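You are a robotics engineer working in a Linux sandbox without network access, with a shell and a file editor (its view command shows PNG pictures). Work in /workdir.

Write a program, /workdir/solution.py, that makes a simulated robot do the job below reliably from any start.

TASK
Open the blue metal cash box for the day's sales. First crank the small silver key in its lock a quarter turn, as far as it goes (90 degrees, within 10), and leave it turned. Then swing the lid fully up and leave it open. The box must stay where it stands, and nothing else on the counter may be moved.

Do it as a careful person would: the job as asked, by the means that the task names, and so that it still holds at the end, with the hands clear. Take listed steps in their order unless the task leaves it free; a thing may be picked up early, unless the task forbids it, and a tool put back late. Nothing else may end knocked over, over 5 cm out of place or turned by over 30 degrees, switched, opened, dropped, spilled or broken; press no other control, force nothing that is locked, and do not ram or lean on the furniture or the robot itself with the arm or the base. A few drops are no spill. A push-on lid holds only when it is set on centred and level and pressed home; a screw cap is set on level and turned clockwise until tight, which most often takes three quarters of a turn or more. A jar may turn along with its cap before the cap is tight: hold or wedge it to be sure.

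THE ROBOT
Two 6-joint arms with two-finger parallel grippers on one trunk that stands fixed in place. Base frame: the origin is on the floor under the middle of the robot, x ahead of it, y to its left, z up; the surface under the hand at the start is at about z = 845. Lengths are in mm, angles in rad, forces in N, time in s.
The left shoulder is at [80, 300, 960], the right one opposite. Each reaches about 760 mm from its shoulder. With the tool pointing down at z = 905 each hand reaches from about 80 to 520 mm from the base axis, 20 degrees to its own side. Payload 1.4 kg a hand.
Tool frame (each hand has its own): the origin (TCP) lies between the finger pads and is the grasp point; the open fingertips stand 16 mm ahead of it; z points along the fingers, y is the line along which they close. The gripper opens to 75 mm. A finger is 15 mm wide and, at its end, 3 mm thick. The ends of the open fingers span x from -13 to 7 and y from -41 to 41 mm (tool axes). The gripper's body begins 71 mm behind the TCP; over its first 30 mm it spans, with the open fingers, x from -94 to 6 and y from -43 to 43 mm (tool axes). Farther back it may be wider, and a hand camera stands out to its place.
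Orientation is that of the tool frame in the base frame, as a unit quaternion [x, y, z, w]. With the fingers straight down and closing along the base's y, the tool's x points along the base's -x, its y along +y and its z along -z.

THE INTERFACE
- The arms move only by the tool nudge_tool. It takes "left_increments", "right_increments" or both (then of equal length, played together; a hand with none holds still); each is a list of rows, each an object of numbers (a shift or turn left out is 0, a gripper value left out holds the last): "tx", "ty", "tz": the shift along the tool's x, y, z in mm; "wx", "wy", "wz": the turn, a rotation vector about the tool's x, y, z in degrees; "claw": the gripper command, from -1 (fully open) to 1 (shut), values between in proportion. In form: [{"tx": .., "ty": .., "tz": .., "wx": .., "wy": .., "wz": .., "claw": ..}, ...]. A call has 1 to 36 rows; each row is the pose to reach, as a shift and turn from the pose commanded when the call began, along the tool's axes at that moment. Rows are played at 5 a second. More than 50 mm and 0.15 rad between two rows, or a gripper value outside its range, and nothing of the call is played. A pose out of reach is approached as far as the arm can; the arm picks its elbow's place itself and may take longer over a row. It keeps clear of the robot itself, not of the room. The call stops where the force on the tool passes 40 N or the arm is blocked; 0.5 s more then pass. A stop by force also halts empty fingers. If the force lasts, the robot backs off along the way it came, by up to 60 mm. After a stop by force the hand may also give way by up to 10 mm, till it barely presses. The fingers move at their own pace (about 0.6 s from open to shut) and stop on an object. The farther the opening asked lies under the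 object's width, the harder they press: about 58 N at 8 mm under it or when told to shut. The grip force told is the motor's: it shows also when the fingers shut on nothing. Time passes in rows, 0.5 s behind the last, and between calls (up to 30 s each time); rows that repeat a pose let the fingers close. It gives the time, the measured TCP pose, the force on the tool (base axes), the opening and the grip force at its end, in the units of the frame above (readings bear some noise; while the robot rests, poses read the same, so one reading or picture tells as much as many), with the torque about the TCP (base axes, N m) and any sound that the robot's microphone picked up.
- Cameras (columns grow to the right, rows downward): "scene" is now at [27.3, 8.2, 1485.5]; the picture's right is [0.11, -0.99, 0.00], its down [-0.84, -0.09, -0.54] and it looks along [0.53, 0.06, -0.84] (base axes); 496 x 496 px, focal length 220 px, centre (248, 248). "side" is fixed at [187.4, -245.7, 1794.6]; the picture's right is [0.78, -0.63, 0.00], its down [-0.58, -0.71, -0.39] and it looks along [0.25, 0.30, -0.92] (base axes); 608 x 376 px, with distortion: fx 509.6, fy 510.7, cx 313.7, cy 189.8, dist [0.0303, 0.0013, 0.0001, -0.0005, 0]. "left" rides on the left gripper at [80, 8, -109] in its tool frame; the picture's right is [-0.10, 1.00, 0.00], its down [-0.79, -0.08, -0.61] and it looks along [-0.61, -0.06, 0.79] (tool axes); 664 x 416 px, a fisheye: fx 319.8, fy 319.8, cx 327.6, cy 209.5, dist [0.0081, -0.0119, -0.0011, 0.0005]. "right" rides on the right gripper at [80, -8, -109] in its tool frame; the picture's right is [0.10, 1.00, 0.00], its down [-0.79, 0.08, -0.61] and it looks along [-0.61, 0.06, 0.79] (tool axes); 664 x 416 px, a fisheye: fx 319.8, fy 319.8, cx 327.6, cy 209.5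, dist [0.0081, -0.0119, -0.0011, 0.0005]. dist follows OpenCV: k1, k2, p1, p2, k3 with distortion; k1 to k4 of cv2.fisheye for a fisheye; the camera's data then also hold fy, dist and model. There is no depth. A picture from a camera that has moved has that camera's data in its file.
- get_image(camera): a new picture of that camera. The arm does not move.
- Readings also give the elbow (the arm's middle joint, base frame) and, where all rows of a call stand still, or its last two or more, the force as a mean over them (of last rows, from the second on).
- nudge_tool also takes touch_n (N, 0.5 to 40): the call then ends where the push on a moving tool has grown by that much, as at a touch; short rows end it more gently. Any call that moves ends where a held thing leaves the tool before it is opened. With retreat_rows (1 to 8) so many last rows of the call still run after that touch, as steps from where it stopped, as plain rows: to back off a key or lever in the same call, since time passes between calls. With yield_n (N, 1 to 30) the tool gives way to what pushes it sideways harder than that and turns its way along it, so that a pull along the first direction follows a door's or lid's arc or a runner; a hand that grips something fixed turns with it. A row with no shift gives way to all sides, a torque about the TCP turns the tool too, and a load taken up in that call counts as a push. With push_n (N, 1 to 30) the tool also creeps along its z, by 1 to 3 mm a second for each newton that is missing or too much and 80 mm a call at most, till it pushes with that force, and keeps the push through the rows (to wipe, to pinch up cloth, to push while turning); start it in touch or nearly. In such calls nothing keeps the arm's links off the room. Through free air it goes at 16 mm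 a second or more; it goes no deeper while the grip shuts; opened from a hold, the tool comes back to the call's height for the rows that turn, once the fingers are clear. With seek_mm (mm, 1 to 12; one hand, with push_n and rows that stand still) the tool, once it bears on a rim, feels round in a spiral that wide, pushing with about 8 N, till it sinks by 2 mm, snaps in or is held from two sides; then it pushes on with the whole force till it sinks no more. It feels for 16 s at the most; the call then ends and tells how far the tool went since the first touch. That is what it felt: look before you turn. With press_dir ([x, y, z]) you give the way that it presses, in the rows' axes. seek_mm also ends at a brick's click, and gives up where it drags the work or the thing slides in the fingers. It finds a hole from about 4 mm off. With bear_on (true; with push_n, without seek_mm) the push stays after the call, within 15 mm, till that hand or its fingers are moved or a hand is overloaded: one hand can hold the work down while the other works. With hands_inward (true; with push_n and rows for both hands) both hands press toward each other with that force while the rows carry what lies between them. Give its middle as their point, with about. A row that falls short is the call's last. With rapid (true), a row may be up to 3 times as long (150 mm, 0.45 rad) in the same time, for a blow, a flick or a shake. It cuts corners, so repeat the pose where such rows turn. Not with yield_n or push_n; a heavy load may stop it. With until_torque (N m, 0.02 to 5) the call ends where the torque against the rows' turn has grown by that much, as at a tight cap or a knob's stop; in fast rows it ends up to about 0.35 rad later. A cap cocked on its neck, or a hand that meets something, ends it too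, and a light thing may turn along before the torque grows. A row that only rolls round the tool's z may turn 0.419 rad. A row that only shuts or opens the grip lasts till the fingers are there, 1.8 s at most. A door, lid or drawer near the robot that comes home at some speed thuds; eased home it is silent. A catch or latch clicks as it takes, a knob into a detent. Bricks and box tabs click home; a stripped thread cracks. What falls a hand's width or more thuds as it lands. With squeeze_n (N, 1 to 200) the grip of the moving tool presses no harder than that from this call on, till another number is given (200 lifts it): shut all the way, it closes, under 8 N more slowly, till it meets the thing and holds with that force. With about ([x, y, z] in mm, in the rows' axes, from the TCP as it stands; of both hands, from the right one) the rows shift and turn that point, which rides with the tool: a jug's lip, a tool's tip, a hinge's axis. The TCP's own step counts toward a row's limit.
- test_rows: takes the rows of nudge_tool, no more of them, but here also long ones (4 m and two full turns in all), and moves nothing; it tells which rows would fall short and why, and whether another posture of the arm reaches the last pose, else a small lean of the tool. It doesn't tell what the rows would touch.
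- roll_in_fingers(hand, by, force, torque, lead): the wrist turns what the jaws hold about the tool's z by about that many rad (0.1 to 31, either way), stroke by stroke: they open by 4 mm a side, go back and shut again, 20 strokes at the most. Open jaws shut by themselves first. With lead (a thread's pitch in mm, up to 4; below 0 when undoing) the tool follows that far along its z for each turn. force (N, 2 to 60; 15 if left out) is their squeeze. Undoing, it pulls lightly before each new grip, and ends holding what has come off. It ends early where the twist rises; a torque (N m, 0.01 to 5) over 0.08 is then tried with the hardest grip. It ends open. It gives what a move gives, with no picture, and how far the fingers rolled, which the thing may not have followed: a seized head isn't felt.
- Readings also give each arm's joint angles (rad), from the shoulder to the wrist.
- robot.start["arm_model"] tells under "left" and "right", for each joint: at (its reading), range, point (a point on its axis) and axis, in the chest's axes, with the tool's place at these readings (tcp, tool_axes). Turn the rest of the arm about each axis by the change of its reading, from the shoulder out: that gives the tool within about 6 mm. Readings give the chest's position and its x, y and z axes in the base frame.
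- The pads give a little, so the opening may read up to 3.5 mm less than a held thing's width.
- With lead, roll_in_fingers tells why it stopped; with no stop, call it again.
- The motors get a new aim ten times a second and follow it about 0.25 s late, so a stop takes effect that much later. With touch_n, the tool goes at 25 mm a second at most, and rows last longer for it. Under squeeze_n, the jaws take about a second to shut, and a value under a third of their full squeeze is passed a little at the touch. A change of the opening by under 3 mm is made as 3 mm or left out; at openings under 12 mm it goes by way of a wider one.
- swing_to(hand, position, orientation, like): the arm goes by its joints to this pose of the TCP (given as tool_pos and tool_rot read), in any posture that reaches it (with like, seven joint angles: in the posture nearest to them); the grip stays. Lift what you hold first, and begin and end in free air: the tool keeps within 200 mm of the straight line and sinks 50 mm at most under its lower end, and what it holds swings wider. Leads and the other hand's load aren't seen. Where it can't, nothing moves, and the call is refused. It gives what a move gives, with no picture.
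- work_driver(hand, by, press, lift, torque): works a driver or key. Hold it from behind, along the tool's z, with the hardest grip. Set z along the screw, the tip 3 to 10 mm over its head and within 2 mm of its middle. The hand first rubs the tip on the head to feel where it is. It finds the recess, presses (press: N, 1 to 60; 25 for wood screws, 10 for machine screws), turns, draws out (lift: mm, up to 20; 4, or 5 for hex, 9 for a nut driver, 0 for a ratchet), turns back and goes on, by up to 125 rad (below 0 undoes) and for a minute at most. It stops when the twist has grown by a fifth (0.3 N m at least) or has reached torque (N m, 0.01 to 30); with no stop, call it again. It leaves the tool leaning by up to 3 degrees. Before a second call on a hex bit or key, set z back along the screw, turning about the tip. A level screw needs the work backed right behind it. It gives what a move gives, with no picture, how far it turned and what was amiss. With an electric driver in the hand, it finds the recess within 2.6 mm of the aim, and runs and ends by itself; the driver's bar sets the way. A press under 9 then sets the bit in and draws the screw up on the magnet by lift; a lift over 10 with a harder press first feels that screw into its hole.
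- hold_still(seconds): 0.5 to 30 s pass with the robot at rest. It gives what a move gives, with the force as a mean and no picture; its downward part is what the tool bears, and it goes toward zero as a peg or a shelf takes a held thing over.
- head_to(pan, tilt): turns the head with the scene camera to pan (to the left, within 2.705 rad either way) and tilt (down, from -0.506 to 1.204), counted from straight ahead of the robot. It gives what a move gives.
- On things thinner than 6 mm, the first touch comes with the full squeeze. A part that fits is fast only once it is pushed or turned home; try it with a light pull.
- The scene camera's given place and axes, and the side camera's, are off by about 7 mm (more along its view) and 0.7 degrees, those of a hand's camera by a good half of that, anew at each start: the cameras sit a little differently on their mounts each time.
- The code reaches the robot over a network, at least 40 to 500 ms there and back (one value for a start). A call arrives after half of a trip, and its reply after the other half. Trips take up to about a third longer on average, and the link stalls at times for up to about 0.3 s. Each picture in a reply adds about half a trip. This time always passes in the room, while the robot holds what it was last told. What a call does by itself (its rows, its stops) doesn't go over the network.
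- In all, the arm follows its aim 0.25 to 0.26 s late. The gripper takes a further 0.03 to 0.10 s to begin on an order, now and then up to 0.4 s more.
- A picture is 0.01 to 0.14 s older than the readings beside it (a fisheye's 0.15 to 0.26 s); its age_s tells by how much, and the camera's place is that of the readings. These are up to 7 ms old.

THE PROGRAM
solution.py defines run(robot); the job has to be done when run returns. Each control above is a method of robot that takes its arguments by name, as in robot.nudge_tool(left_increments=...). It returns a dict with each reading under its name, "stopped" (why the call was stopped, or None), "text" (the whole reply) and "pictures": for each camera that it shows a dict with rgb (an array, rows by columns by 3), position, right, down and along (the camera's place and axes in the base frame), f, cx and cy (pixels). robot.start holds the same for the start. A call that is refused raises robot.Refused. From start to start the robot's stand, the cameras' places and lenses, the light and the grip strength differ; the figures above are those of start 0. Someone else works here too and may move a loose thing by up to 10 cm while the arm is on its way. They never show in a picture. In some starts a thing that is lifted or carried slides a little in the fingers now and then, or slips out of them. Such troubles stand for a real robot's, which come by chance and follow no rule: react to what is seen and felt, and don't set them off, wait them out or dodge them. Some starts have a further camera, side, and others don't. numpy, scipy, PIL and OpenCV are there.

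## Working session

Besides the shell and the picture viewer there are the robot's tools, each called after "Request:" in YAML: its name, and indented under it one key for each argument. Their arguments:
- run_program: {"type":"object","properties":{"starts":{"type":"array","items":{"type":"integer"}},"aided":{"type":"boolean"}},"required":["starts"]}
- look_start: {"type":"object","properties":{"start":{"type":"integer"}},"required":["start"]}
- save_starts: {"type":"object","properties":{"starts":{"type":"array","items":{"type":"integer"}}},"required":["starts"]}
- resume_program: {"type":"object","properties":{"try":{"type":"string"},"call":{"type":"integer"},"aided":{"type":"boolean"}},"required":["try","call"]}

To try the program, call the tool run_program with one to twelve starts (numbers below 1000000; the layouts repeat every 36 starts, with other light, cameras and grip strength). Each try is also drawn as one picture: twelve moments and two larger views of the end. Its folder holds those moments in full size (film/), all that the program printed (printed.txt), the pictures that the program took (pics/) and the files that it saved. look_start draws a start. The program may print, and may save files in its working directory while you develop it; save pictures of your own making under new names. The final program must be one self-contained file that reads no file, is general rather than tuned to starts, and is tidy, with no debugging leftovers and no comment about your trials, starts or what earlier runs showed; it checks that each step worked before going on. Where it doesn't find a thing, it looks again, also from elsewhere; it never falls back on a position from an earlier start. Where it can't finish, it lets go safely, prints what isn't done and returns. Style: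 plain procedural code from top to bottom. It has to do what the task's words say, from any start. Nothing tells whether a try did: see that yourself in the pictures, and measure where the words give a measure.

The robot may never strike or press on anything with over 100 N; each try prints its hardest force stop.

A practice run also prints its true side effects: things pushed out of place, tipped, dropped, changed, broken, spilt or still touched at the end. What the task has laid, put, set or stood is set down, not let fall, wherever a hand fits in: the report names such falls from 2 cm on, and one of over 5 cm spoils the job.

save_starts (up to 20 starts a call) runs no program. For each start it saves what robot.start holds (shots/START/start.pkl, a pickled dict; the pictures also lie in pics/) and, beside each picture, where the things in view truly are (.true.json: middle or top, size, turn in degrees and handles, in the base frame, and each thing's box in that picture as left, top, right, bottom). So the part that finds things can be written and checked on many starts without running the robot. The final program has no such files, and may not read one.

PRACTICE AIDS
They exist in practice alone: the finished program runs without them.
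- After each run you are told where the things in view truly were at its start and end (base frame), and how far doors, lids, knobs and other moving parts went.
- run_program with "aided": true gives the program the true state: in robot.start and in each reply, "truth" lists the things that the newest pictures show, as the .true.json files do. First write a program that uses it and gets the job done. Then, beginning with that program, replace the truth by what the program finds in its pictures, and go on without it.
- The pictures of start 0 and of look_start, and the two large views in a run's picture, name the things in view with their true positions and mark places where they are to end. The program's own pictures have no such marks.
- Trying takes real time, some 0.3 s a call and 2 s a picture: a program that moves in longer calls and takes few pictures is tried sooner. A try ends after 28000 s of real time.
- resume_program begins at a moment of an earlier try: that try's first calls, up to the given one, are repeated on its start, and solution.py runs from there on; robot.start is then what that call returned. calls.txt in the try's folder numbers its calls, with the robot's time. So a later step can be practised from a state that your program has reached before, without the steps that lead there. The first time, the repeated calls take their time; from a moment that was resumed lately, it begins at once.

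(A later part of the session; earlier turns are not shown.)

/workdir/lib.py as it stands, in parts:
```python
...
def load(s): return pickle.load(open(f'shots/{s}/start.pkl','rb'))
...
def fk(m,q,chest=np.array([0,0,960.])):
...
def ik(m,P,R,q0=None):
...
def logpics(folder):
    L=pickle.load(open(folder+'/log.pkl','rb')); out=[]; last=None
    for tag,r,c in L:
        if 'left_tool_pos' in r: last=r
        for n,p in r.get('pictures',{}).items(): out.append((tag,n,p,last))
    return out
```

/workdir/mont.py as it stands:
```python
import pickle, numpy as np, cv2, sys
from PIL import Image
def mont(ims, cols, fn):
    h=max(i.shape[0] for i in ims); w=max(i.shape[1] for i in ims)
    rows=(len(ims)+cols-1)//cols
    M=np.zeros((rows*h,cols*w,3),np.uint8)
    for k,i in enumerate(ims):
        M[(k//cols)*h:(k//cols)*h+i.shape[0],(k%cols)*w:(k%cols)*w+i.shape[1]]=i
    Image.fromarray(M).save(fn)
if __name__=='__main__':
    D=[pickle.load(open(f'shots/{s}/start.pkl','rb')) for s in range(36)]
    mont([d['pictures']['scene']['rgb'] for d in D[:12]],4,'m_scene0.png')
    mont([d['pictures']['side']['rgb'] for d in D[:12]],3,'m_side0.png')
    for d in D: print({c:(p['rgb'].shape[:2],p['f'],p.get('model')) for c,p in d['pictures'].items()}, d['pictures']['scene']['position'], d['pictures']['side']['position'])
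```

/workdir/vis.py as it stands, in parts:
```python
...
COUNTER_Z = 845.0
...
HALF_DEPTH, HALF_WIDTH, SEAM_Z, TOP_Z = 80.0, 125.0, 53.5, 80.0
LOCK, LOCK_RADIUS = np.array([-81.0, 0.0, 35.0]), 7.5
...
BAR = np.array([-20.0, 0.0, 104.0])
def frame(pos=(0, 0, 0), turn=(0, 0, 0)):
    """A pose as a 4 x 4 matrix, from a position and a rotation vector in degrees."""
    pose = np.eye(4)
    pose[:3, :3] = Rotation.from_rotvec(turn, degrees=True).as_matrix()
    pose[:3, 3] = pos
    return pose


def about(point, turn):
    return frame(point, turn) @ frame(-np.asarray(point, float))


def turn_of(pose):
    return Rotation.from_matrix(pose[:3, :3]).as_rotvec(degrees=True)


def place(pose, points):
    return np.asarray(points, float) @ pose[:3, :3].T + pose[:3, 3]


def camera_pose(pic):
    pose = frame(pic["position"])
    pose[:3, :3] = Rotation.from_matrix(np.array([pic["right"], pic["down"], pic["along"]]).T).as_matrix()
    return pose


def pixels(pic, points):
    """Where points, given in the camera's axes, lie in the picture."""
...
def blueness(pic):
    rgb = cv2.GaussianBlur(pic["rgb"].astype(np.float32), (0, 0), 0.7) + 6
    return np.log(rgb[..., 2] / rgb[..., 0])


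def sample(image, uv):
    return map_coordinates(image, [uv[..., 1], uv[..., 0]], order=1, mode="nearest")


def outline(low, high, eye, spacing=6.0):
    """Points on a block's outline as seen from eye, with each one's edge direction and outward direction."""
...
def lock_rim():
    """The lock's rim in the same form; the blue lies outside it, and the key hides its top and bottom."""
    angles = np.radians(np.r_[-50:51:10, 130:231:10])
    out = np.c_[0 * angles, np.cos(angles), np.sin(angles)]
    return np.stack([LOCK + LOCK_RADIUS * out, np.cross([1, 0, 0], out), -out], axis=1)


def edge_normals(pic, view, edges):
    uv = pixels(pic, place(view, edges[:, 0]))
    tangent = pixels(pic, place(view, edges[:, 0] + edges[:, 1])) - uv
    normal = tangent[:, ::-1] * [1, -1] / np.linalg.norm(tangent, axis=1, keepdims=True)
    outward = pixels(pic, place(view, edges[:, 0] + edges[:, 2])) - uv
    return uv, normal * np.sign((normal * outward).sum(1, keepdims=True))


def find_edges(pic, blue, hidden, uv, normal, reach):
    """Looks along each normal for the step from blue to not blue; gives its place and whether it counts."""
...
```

View /workdir/z.png

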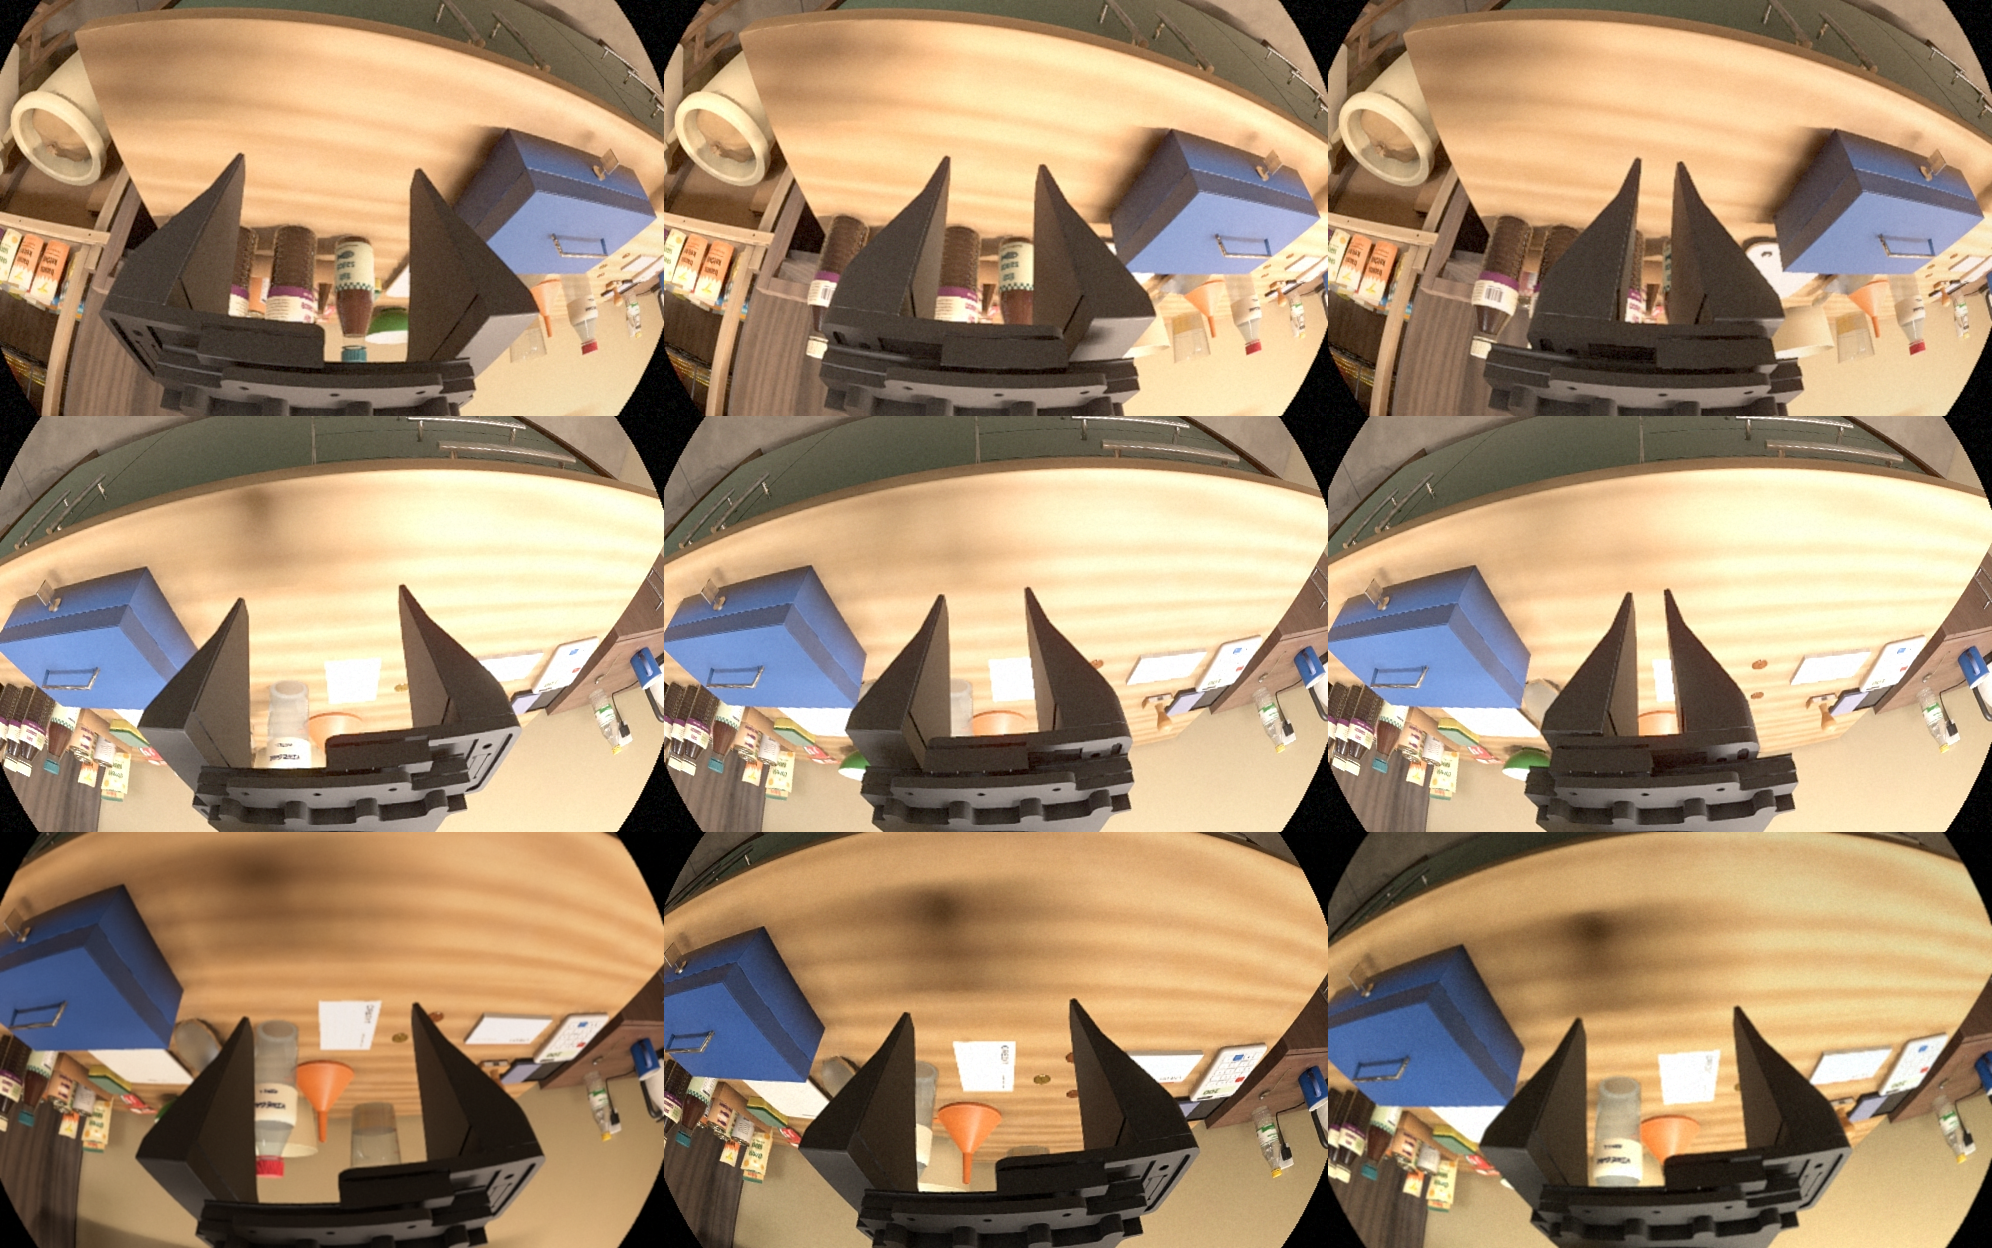

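```bash
cd /workdir; cat >> vis.py <<'E'


def find_tip(pic, guess):
    """The apex of the dark finger that rises into a window round guess, or None."""
    u0, v0 = int(guess[0]) - 34, int(guess[1]) - 30
    window = pic["rgb"][v0:v0 + 66, u0:u0 + 68].astype(np.float32).max(axis=2)
    window = cv2.resize(cv2.GaussianBlur(window, (0, 0), 0.6), None, fx=4, fy=4, interpolation=cv2.INTER_CUBIC)
    dark, light = np.percentile(window[-40:], 8), np.median(window[:120])
    count, labels, stats, _ = cv2.connectedComponentsWithStats((window < (dark + light) / 2).astype(np.uint8))
    if count < 2 or light < 1.4 * dark:
        return None
    rows, cols = np.nonzero(labels == 1 + np.argmax(stats[1:, cv2.CC_STAT_AREA]))
    end = rows < rows.min() + 14
    if rows.min() < 4 or rows.max() < len(window) - 2 or np.ptp(cols[end]) > 48:
        return None
    return np.array([u0 + (cols[end].mean() + 0.5) / 4 - 0.5, v0 + rows.min() / 4 - 0.5])
E
cat > t.py <<'E'
from lib import load, mont, pickle, logpics
from vis import *
np.set_printoptions(precision=2,suppress=True,linewidth=160)
def tool(r,h): 
    T=frame(r[h+'_tool_pos']); T[:3,:3]=Rotation.from_quat(r[h+'_tool_rot']).as_matrix(); return T
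TIP=np.array([5,1.5,16.])
def calib(p,r,h):
    M=np.linalg.inv(camera_pose(p))@tool(r,h); o=r[h+'_opening']
    X=np.array([[TIP[0],sg*(o/2+TIP[1]),TIP[2]] for sg in [-1,1]])
    uv=[find_tip(p,g) for g in pixels(p,place(M,X))]
    if any(u is None for u in uv): return None
    s=least_squares(lambda d:np.r_[(pixels(p,place(M,X-d))-uv).ravel()/0.4,d/4],np.zeros(3))
    return np.r_[s.x,np.abs(s.fun[:4]).max()*.4]
for s in [1,2,3,5,6,7]:
    for h in ['left','right']:
        print(s,h,*[calib(p,r,h) for t,n,p,r in logpics(f'runs/004_start{s}') if n==h and t.startswith('up')],calib(load(s)['pictures'][h],load(s),h))
for h in ['left','right']:
    A=[calib(load(s)['pictures'][h],load(s),h) for s in range(36)]; A=np.array([a for a in A if a is not None]); print(len(A),A.mean(0),A.std(0))
E
python3 t.py
```

```text
1 left [-0.52 -1.17  4.68  0.05] [-0.59 -1.    4.86  0.16] [-1.33 -1.12  5.98  0.34] [ 0.36 -1.11  3.68  0.17]
1 right [0.02 0.69 1.11 0.09] [-0.31  0.96  1.16  0.13] [-1.12  1.05  2.45  0.1 ] [-15.52   8.52  19.74   8.67]
2 left [ 2.59  3.59 -2.72  0.06] [ 2.47  3.34 -1.99  0.07] [ 1.81  3.33 -1.13  0.11] None
2 right [-9.23  0.44  6.84  0.09] [-9.24  0.4   7.11  0.15] [-9.24  0.36  6.62  0.33] [-9.21  0.6   6.87  0.1 ]
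3 left [-0.77  1.57  1.13  0.06] [-1.23  1.38  1.66  0.06] [-1.44  1.36  2.47  0.11] None
3 right None [0.44 0.53 0.41 0.09] [0.18 0.48 1.58 0.2 ] [-15.5    8.81  19.85   9.38]
5 left [-3.55 -4.13  3.04  0.05] [-3.72 -4.14  3.51  0.23] [-4.51 -4.29  4.09  0.21] None
5 right [-1.6  -1.96  3.06  0.64] [-2.37 -1.41  2.88  0.36] [-2.61 -1.82  3.26  0.17] [-17.85   6.81  23.6    8.8 ]
6 left [-4.   -2.67  1.19  0.08] [-3.91 -2.77  1.07  0.05] [-4.62 -2.6   2.34  0.16] None
6 right None [1.9  0.19 7.5  0.47] [2.01 0.15 7.42 0.22] [-12.47   7.56  24.18   8.45]
7 left [ 5.93 -0.51 -3.52  0.62] [ 5.48 -0.64 -2.88  0.19] [ 4.19 -0.81 -0.27  0.22] None
7 right [-3.48 -3.41  1.43  0.19] [-3.54 -3.17  1.44  0.11] [-4.04 -3.09  2.22  0.27] [-19.36   6.05  22.18   8.32]
7 [-6.02  2.45  3.67  4.47] [6.07 2.33 6.98 1.91]
32 [-10.38   4.75  12.6    4.51] [5.85 3.81 8.92 3.99]
```

```bash
cd /workdir; cat >> vis.py <<'E'


def fit_box(pic, box, hidden, spread, reaches):
    """Fits the shut box's outline to a picture, starting at the pose box, which may be off by spread
    (mm along, degrees about its axes). Gives the pose and the share of the outline that was found."""
    blue, to_camera, change = blueness(pic), np.linalg.inv(camera_pose(pic)), np.zeros(6)
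    height, width = blue.shape

    def moved(d):
        return box @ frame(d[:3]) @ about(LOCK, d[3:])

    for reach in reaches:
        view = to_camera @ moved(change)
        eye = np.linalg.inv(view)[:3, 3]
        edges = outline([-HALF_DEPTH, -HALF_WIDTH, 0], [HALF_DEPTH, HALF_WIDTH, TOP_Z], eye)
        if eye[2] < 10:
            edges = edges[edges[:, 0, 2] > 22]
        if reach <= 8 and np.linalg.norm(eye - LOCK) < 260 and eye[0] < LOCK[0] - 60:
            edges = np.concatenate([edges, lock_rim()])
        uv, normal = edge_normals(pic, view, edges)
        seen = (uv > 4).all(1) & (uv < [width - 5, height - 5]).all(1) & (sample(hidden, uv) == 0)
        if seen.sum() < 20:
            return box, 0.0
        edges, normal = edges[seen], normal[seen]
        spot, found = find_edges(pic, blue, hidden, uv[seen], normal, reach)
        scale = max(0.5, reach / 6)

        def misses(d):
            return ((pixels(pic, place(to_camera @ moved(d), edges[:, 0])) - spot) * normal).sum(1)

        def cost(d):
            miss = misses(d)[found] / scale
            return np.r_[0.5 * miss / (1 + miss**2 / 4) ** 0.4, d / spread]

        change = least_squares(cost, change, x_scale=spread, max_nfev=15).x
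    return moved(change), float(np.mean(found & (np.abs(misses(change)) < 1.5)))


def hand_mask(pic, tool, opening):
    """The part of a hand camera's picture that the hand itself and the lens's rim cover."""
    height, width = pic["rgb"].shape[:2]
    mask, view = np.ones((height, width), np.uint8), np.linalg.inv(camera_pose(pic)) @ tool
    cv2.circle(mask, (int(pic["cx"]), int(pic["cy"])), int(pic["f"]), 0, -1)
    blocks = [[(x, y, z) for x in (-94, 6) for y in (-43, 0, 43) for z in (-71, -100)]]
    for side in (-1, 1):
        corners = [(7, 0, 16), (7, 3.5, 16), (-13, 0, 16), (-13, 3.5, 16), (0, 0, -66), (0, 34, -66), (-84, 0, -66), (-84, 34, -66)]
        blocks.append([(x, side * (opening / 2 + y), z) for x, y, z in corners])
    for block in blocks:
        cv2.fillConvexPoly(mask, cv2.convexHull(pixels(pic, place(view, block)).round().astype(np.int32)), 1)
    return cv2.dilate(mask, np.ones((9, 9), np.uint8))


def locate_box(pic):
    """The box's pose on the counter from a picture of the head's camera, or None."""
    count, labels, stats, _ = cv2.connectedComponentsWithStats((blueness(pic) > 0.25).astype(np.uint8))
    eye = camera_pose(pic)
    for label in 1 + np.argsort(-stats[1:, cv2.CC_STAT_AREA])[:4]:
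        rows, cols = np.nonzero(labels == label)
        rays = np.c_[(cols - pic["cx"]) / pic["f"], (rows - pic["cy"]) / pic["f"], np.ones(len(rows))] @ eye[:3, :3].T
        if len(rays) < 200 or rays[:, 2].max() > -0.2:
            continue
        spots = (eye[:3, 3] + rays * (COUNTER_Z + 0.6 * TOP_Z - eye[2, 3]) / rays[:, 2:])[:, :2]
        middle, _, angle = cv2.minAreaRect(spots.astype(np.float32))
        guess = frame([*middle, COUNTER_Z], [0, 0, (angle + 45) % 90 - 45])
        box, share = fit_box(pic, guess, np.zeros(labels.shape, np.uint8), np.array([40, 40, 0.5, 0.1, 0.1, 15]), (10, 6, 3, 2))
        if share > 0.6:
            return box
    return None
E
sed -i 's/if reach <= 8 and/if reach <= 8 and/' vis.py
cat > t.py <<'E'
from lib import load, mont, pickle, logpics, json
from vis import *
import time
np.set_printoptions(precision=1,suppress=True,linewidth=160)
def tool(r,h): 
    T=frame(r[h+'_tool_pos']); T[:3,:3]=Rotation.from_quat(r[h+'_tool_rot']).as_matrix(); return T
def truth(s):
    for c in ['scene','side']:
        for t in json.load(open(f'shots/{s}/pics/000_{c}.true.json'))['things']:
            if t['name']=='cash box': return np.array(t['centre'][:2]+[845.])
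E_=[]
for s in range(36):
    b=locate_box(load(s)['pictures']['scene']); E_.append(np.r_[b[:3,3]-truth(s),turn_of(b)])
E_=np.array(E_); print(E_.mean(0),E_.std(0),np.abs(E_).max(0))
TIP=np.array([6.5,1.7,15.5])
def calib(p,r,h):
    M=np.linalg.inv(camera_pose(p))@tool(r,h); o=r[h+'_opening']
    X=np.array([[TIP[0],sg*(o/2+TIP[1]),TIP[2]] for sg in [-1,1]])
    uv=[find_tip(p,g) for g in pixels(p,place(M,X))]
    s=least_squares(lambda d:np.r_[(pixels(p,place(M,X)-d)-uv).ravel()/0.4,d/4],np.zeros(3))
    return s.x
ims=[]
for s in [1,2,3,5,6,7]:
    P=[x for x in logpics(f'runs/004_start{s}') if x[1]=='left']
    sh=calib(P[0][2],P[0][3],'left'); box=locate_box(load(s)['pictures']['scene'])
    for k,(t,n,p,r) in enumerate(P[3:]):
        p=dict(p,position=p['position']+camera_pose(p)[:3,:3]@sh)
        hid=hand_mask(p,tool(r,'left'),r['left_opening']); t0=time.time()
        box,share=fit_box(p,box,hid,np.array([20,20,20,5,5,5.]) if k==0 else np.array([6,6,6,1.5,1.5,1.5]),(45,25,12,6,3) if k==0 else (20,10,5,3))
        print(s,t,place(box,LOCK)-LOCK-truth(s),turn_of(box),round(share,2),round(time.time()-t0,2))
        im=p['rgb'].copy(); im[hid>0]=im[hid>0]//2+[40,0,0]
        view=np.linalg.inv(camera_pose(p))@box; eye=np.linalg.inv(view)[:3,3]
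        X=np.r_[outline([-80,-125,0],[80,125,80],eye)[:,0],lock_rim()[:,0],[BAR+[0,y,0] for y in range(-48,49,8)],[[-111,0,24],[-111,0,46]]]
        for u in pixels(p,place(view,X)): cv2.circle(im,tuple((u*16).astype(int)),12,(0,255,0),-1,cv2.LINE_AA,4)
        if k<3 and s<6: ims.append(im)
mont(ims,3,'z.png')
E
python3 t.py
```

```text
[ 4.7  2.6 -0.   0.   0.   0. ] [7.2 6.7 0.5 0.  0.  0.6] [23.6 20.2  0.8  0.   0.1  1.1]
1 view [ 14.1  37.4 -16.1] [ 9.3  4.4 -2.5] 0.89 0.05
1 view2 [ 23.9  27.7 -19.6] [10.3  2.6 -2.3] 0.9 0.03
1 pre [ 29.   12.5 -25.4] [11.2  2.9 -1.3] 0.85 0.03
1 pre22 [ 29.2  12.8 -25.8] [11.4  2.8 -1.3] 0.85 0.02
2 view [  2.  -11.2   6.3] [-3.1 -0.9 -0.6] 0.84 0.04
2 view2 [-0.3 -7.5  7.5] [-3.1 -1.5 -1.6] 0.86 0.03
2 pre [-2.9 -3.9  6.9] [-2.4 -1.6 -1.7] 0.77 0.03
2 pre22 [-3.1 -3.7  7.3] [-2.4 -1.4 -1.7] 0.79 0.03
3 view [8.8 2.9 4.5] [ 2.  -0.9 -1.6] 0.86 0.04
3 view2 [6.6 4.3 5.3] [ 2.2 -1.1 -1.4] 0.9 0.03
3 pre [3.4 4.1 2.9] [ 2.7 -0.2 -0.2] 0.78 0.03
3 pre22 [3.7 4.4 2.8] [ 2.8 -0.4 -0.2] 0.79 0.03
5 view [8.1 6.7 0.4] [ 2.7  0.  -1.3] 0.86 0.04
5 view2 [ 7.4  6.7 -0.2] [ 2.8 -1.  -1.3] 0.88 0.03
5 pre [ 5.7  5.  -3.7] [ 3.2 -0.2 -0.2] 0.83 0.03
5 pre22 [ 5.8  4.2 -2.9] [ 3.1  0.3 -0.2] 0.82 0.03
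6 view [ 3.5 -0.8  0. ] [ 1.1  1.5 -2.4] 0.89 0.04
6 view2 [ 4.9  0.5 -1.5] [ 1.9 -0.8 -2.5] 0.87 0.04
6 pre [ 5.  -1.6 -2.1] [ 2.8 -0.2 -1.8] 0.78 0.03
6 pre22 [ 4.9 -1.6 -2. ] [ 2.8  0.3 -1.9] 0.81 0.03
7 view [  2.3 -10.    3.3] [-2.7 -0.4  0.3] 0.87 0.05
7 view2 [-0.1 -6.7  4.6] [-2.9 -0.8 -0.8] 0.9 0.03
7 pre [-2.4 -3.1  5.3] [-2.1 -0.5 -1.1] 0.77 0.03
7 pre22 [-2.2 -3.1  5.4] [-2.2 -1.  -1. ] 0.79 0.03
```

View /workdir/z.png

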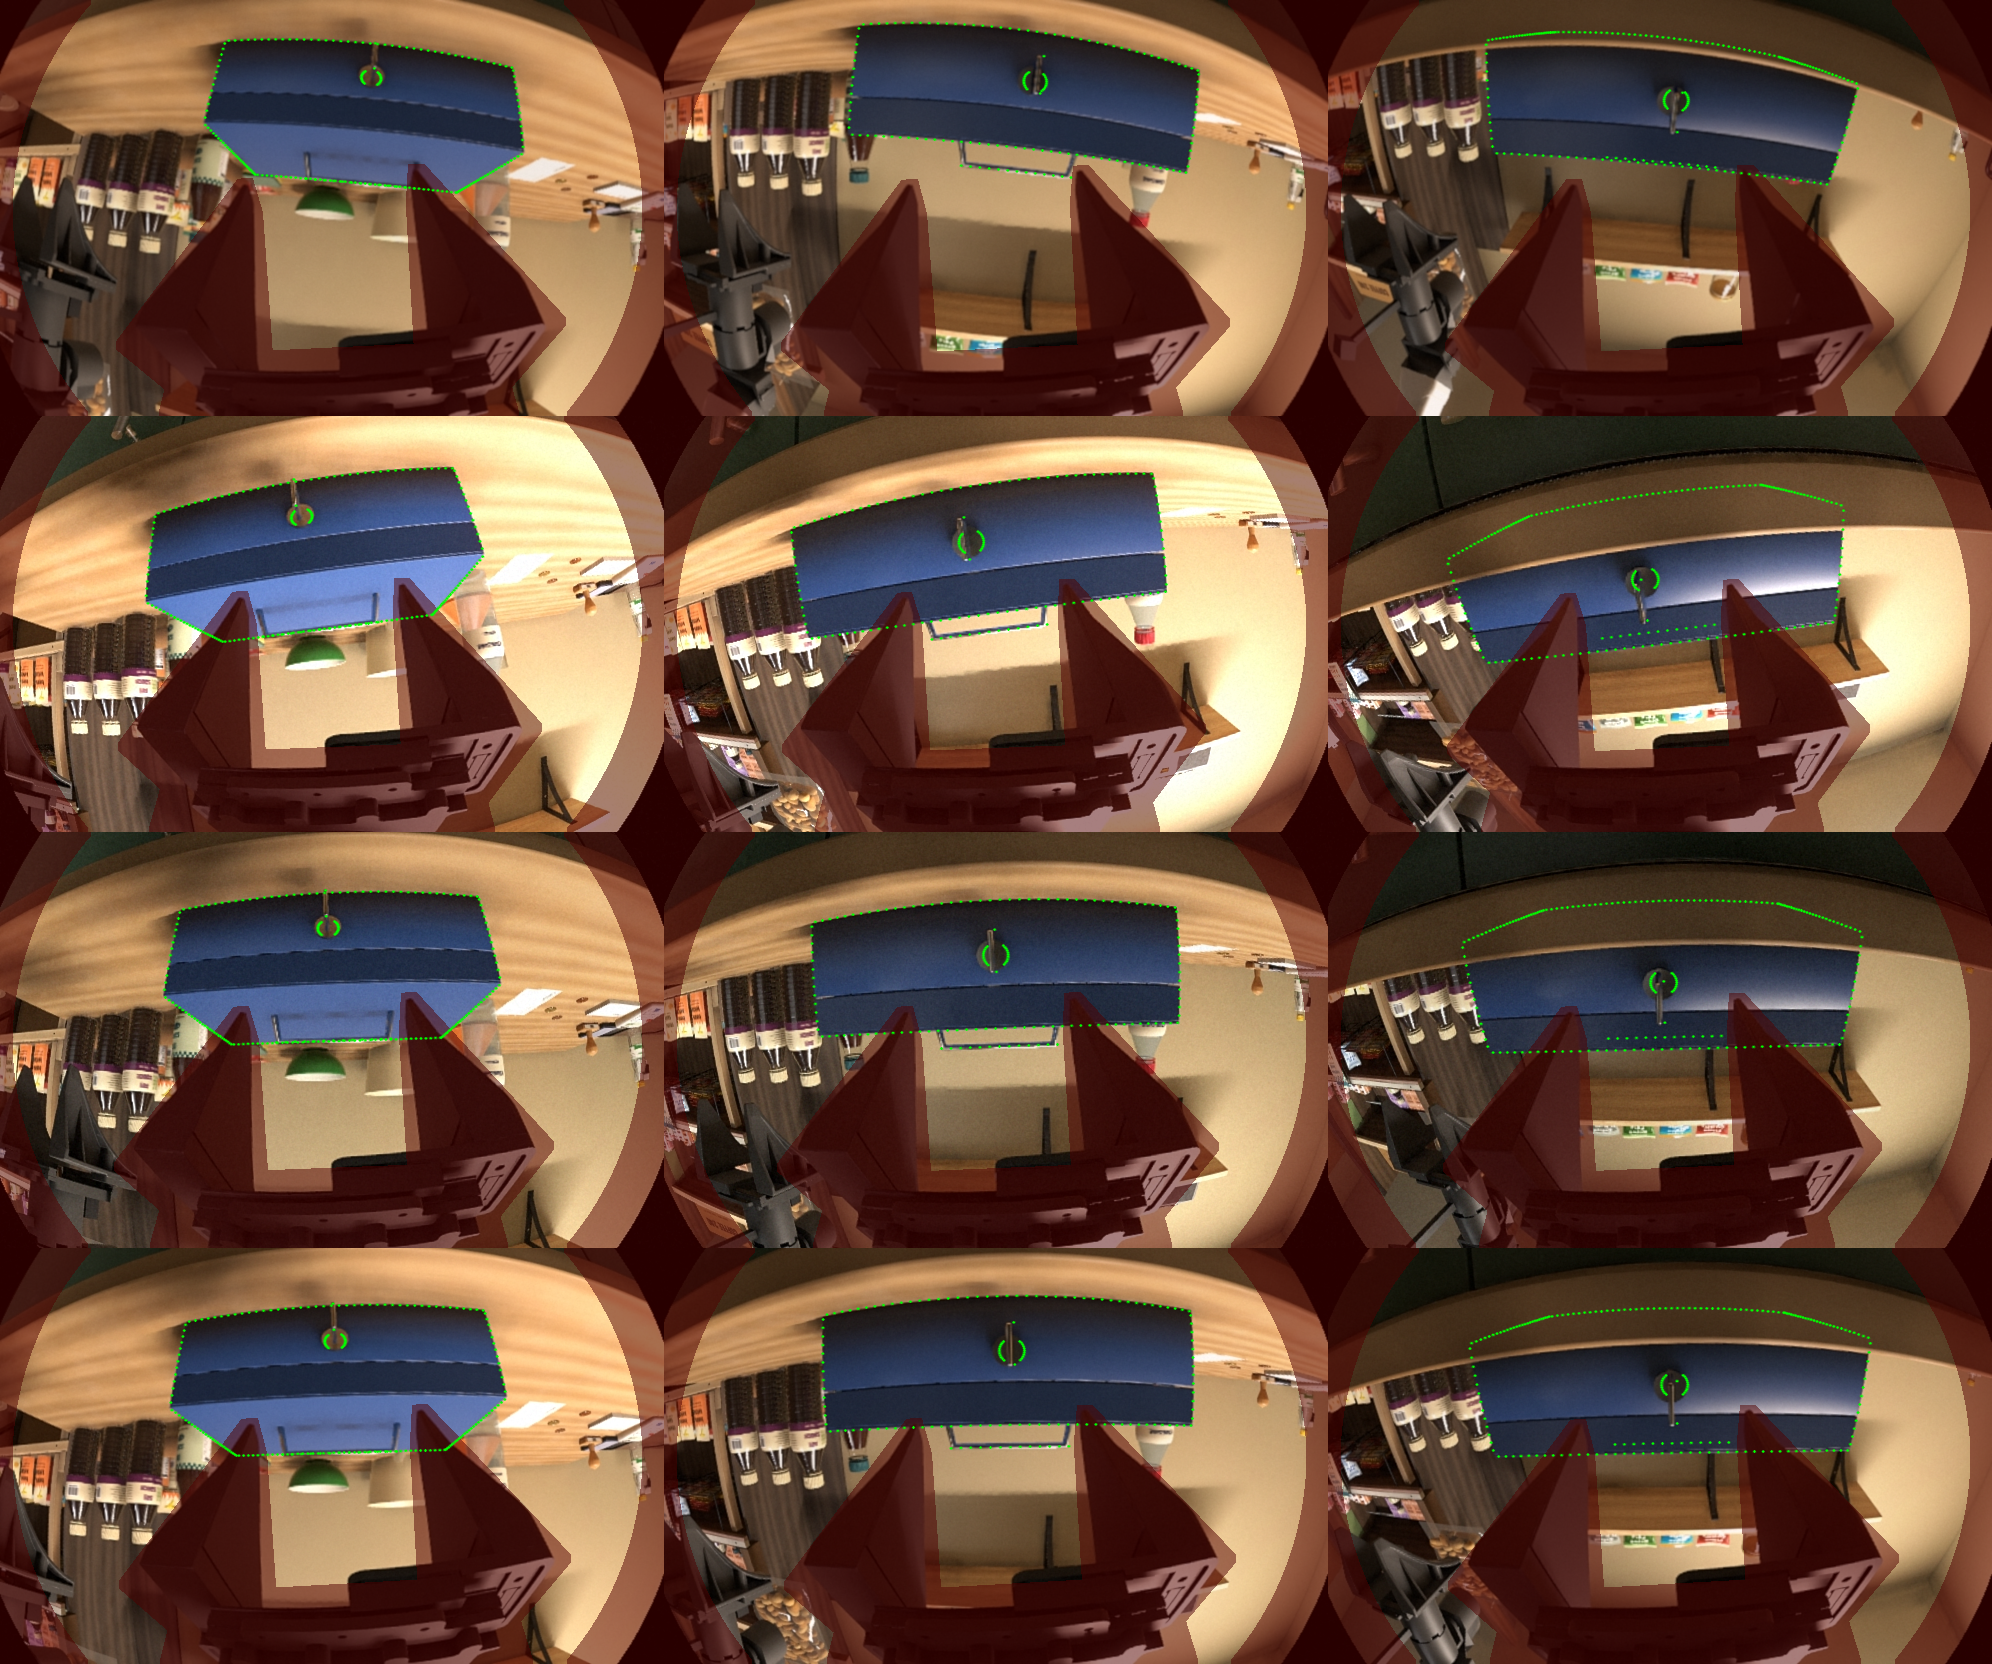

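```bash
cd /workdir; cat > tl.py <<'E'
from lib import load, mont, pickle, logpics, json, fk, ik
from vis import *
np.set_printoptions(precision=1,suppress=True,linewidth=170)
def tool(r,h): 
    T=frame(r[h+'_tool_pos']); T[:3,:3]=Rotation.from_quat(r[h+'_tool_rot']).as_matrix(); return T
def truth(s):
    for c in ['scene','side']:
        for t in json.load(open(f'shots/{s%36}/pics/000_{c}.true.json'))['things']:
            if t['name']=='cash box': return np.array(t['centre'][:2]+[845.])
TIP=np.array([6.5,1.7,15.5])
def calib(p,r,h):
    M=np.linalg.inv(camera_pose(p))@tool(r,h); o=r[h+'_opening']
    X=np.array([[TIP[0],sg*(o/2+TIP[1]),TIP[2]] for sg in [-1,1]])
    uv=[find_tip(p,g) for g in pixels(p,place(M,X))]
    s=least_squares(lambda d:np.r_[(pixels(p,place(M,X)-d)-uv).ravel()/0.4,d/4],np.zeros(3))
    return s.x
def FK(m,q):
    p,R,_=fk(m,q); T=np.eye(4); T[:3,:3]=R; T[:3,3]=p; return T
def draw(p,box):
    im=p['rgb'].copy()
    view=np.linalg.inv(camera_pose(p))@box; eye=np.linalg.inv(view)[:3,3]
    X=np.r_[outline([-80,-125,0],[80,125,80],eye)[:,0],lock_rim()[:,0],[BAR+[0,y,0] for y in range(-48,49,8)],[[-111,0,24],[-111,0,46]]]
    for u in pixels(p,place(view,X)): cv2.circle(im,tuple((u*16).astype(int)),12,(0,255,0),-1,cv2.LINE_AA,4)
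    return im
E
cat > t.py <<'E'
from tl import *
ims=[]
for s in [1,2,3,5,6,7]:
    d=load(s); m=d['arm_model']['left']
    P=[x for x in logpics(f'runs/004_start{s}') if x[1]=='left']
    sh=calib(P[0][2],P[0][3],'left'); obs=[]
    for k,(t,n,p,r) in enumerate([P[0]]+P[3:6]):
        if k<2: box=locate_box(d['pictures']['scene'])
        p=dict(p,position=p['position']+camera_pose(p)[:3,:3]@sh)
        hid=hand_mask(p,tool(r,'left'),r['left_opening'])
        box,share=fit_box(p,box,hid,np.array([20,20,20,5,5,5.]) if k<2 else np.array([6,6,6,3,3,3]),(45,25,12,6,3))
        T=tool(r,'left'); q=np.array(r['left_joint angles'])
        true=frame(truth(s))@np.linalg.inv(box)@T
        qq,e=ik(m,true[:3,3],true[:3,:3],q); q0,e=ik(m,T[:3,3],T[:3,:3],q)
        print(s,t,round(share,2),'fk-read',FK(m,q)[:3,3]-T[:3,3],'true-read',true[:3,3]-T[:3,3],turn_of(true@np.linalg.inv(T)),'dq',np.degrees(qq-q0)[[0,1,3,4,5,6]])
        obs.append((q0,true))
    def res(x):
        dq=np.radians(np.insert(x,2,0)); out=[]
        for q,true in obs:
            F=FK(m,q+dq); out.append(np.r_[F[:3,3]-true[:3,3],turn_of(F@np.linalg.inv(true))*2])
        return np.concatenate(out)
    f=least_squares(res,np.zeros(6)); print('  offs',f.x,'res',(f.fun.reshape(-1,6)/[1,1,1,2,2,2]).tolist().__len__(),*(f.fun.reshape(-1,6)/[1,1,1,2,2,2]))
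E
python3 t.py
```

```text
1 up75 0.99 fk-read [-0.3  0.1 -0.2] true-read [-6.6  2.2 11.8] [-1.6 -9.   3.8] dq [-1.2 -9.6  8.9 -8.3 -0.7  3. ]
1 view 0.89 fk-read [ 0.1  0.3 -0. ] true-read [-22.  -21.9  14.4] [-9.3 -4.4  2.5] dq [ 4.9 -5.3  5.4 -5.8  2.4  8.3]
1 view2 0.89 fk-read [ 0.2 -0.3 -0.1] true-read [-24.8 -19.   21.7] [-10.3  -1.7   2.4] dq [ 4.9 -3.  -0.8  4.2  3.2 12.8]
1 pre 0.76 fk-read [ 0.1 -0.2  0.2] true-read [-27.6 -18.3  25.7] [-12.6  -2.4   5. ] dq [ 6.1 -4.2 -3.7 14.   9.4 19.9]
  offs [ 4.5 -3.9  2.3 -2.5  4.1  8.5] res 4 [  5.3 -22.9  -0.6   2.5   4.6   1.2] [ 5.7  3.9  5.9  2.  -0.5  1.3] [ 4.8  3.5  1.7 -0.1 -2.4 -0.6] [ 4.1  6.3 -1.9  0.9 -0.6 -4.5]
2 up75 0.9 fk-read [-0.2  0.3 -0.6] true-read [-7.5  1.7  2.8] [1.4 1.8 0.1] dq [ 0.5  0.1 -0.8  2.5  1.5  0.2]
2 view 0.84 fk-read [-0.  -0.1 -0.4] true-read [-0.7  5.6 -4.8] [3.1 0.9 0.6] dq [ 0.1  1.7 -1.7  3.   1.5  0.1]
2 view2 0.86 fk-read [ 0.  -0.4  0.7] true-read [ 1.1  3.8 -5.6] [3.1 1.6 1.6] dq [-0.1  2.  -3.1  5.6  1.3  1.3]
2 pre 0.77 fk-read [-0.1 -0.4 -0.1] true-read [ 2.9  2.4 -5.5] [2.4 1.6 1.7] dq [-0.3  0.3 -2.3  6.1  1.3  1.4]
  offs [-0.1  1.1 -1.6  3.1  0.9 -0. ] res 4 [ 1.1  1.7 -2.2 -0.5  0.9  0.3] [-0.4  1.2  2.3 -0.5  0.2 -0.1] [-0.3  0.4  1.4 -0.5 -0.7 -0.8] [-1.  -0.8 -2.3  0.1 -0.5 -0.7]
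3 up75 0.99 fk-read [-0.2 -0.  -0.2] true-read [-5.4  1.6  4.9] [-1.9 -1.   2.4] dq [-1.3 -2.1  1.4 -0.3 -1.6  1.6]
3 view 0.86 fk-read [-0.1 -0.   0.1] true-read [-7.2 -1.3 -3.4] [-2.   0.9  1.6] dq [ 0.4 -0.9  1.7 -0.4 -0.9  3. ]
3 view2 0.9 fk-read [-0.3 -0.2 -0. ] true-read [-5.7 -4.3 -3.8] [-2.2  1.2  1.4] dq [ 0.6  0.8 -1.3  3.2 -0.3  5. ]
3 pre 0.78 fk-read [-0.1  0.3 -0.2] true-read [-3.3 -4.1 -3. ] [-2.7 -0.3  0.2] dq [ 0.6  0.8  0.1 -1.1  0.5  2.5]
  offs [ 0.3 -0.  -0.1  1.2 -0.6  3.1] res 4 [ 1.1 -7.2 -4.4  0.6  2.   0.2] [2.3 0.1 2.5 0.6 0.  0.4] [ 2.2  2.   1.9  0.1 -0.4 -0.6] [ 0.9 -0.   0.8  0.5  0.8 -0.5]
5 up75 0.91 fk-read [-0.1 -0.1 -0.2] true-read [-5.8  0.2  6.3] [-1.8 -1.8  2.1] dq [-1.  -2.9  2.  -0.9 -1.4  1.5]
5 view 0.86 fk-read [ 0.3  0.2 -0.1] true-read [-8.1 -3.6 -0.4] [-2.7 -0.   1.3] dq [ 0.8 -1.7  2.4 -1.4 -0.5  2.9]
5 view2 0.88 fk-read [-0.2  0.2 -0.5] true-read [-6.1 -5.7  2.2] [-2.8  1.4  1.3] dq [ 0.7 -0.3 -1.6  4.1 -0.3  5.1]
5 pre 0.83 fk-read [0.  0.3 0.1] true-read [-5.6 -4.7  4. ] [-3.2 -0.1  0.2] dq [ 1.  -1.   0.3  0.9  0.8  3.5]
  offs [ 0.6 -1.   0.5  0.5 -0.2  3. ] res 4 [ 1.2 -6.6 -3.5  0.7  1.8  0.2] [1.8 0.9 3.8 0.6 0.2 0.4] [ 0.9  2.3  0.6 -0.1 -1.3 -0.7] [ 1.3  0.3 -0.6  0.2  0.1 -0.7]
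6 up75 0.97 fk-read [-0.  -0.1  0.2] true-read [-4.1  3.7  4.4] [-0.2  0.   2.3] dq [-0.8 -0.8 -0.1  0.9  0.1  1.5]
6 view 0.89 fk-read [-0.3  0.1 -0.4] true-read [-6.3  0.1 -1.7] [-1.1 -1.5  2.4] dq [ 1.3 -1.   2.2 -0.7  2.2  3.8]
6 view2 0.85 fk-read [ 0.1  0.4 -0.1] true-read [-3.6 -1.4  3.4] [-1.9  1.5  2.4] dq [ 0.3  0.4 -3.1  6.6 -0.2  6.2]
6 pre 0.78 fk-read [ 0.2  0.4 -0.1] true-read [-4.9  0.3  2.1] [-2.8  0.   1.8] dq [ 0.8 -0.8 -0.6  4.4  2.   6. ]
  offs [ 0.6 -0.4  0.1  0.9  1.3  3.2] res 4 [-0.3 -5.8 -3.3  0.7  0.6  0.5] [ 3.4  0.5  4.   0.2  0.8 -0. ] [ 0.6  1.4 -0.7  0.1 -2.3 -0.8] [ 1.2 -0.5 -0.5  0.5 -0.4 -0.8]
7 up75 0.83 fk-read [-0.3  0.2 -0. ] true-read [-19.3   0.9   5.9] [1.3 0.3 0.4] dq [ 0.6 -3.8  3.   1.2  1.5  0.6]
7 view 0.87 fk-read [ 0.1  0.5 -0.3] true-read [-1.6  5.7 -2.4] [ 2.7  0.4 -0.3] dq [ 0.2  0.7 -0.6  2.   1.  -0.6]
7 view2 0.9 fk-read [ 0.1 -0.3  0.1] true-read [ 0.7  3.7 -3.5] [2.9 0.9 0.8] dq [-0.1  1.4 -2.   4.   0.8  0.4]
7 pre 0.79 fk-read [-0.   0.2  0.1] true-read [ 2.4  2.1 -5. ] [2.1 0.4 1.1] dq [-0.2  1.1 -1.3  2.2  1.  -0.1]
  offs [-0.1  0.4 -1.3  4.   0.5  0.5] res 4 [ 7.7  0.6 -2.7 -1.   2.8  0.3] [-2.5  3.7  3.  -0.2  0.9  1. ] [-1.7  2.2  2.  -0.4  0.1 -0.2] [-1.6 -0.6  0.   0.3  0.6 -0.5]
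```

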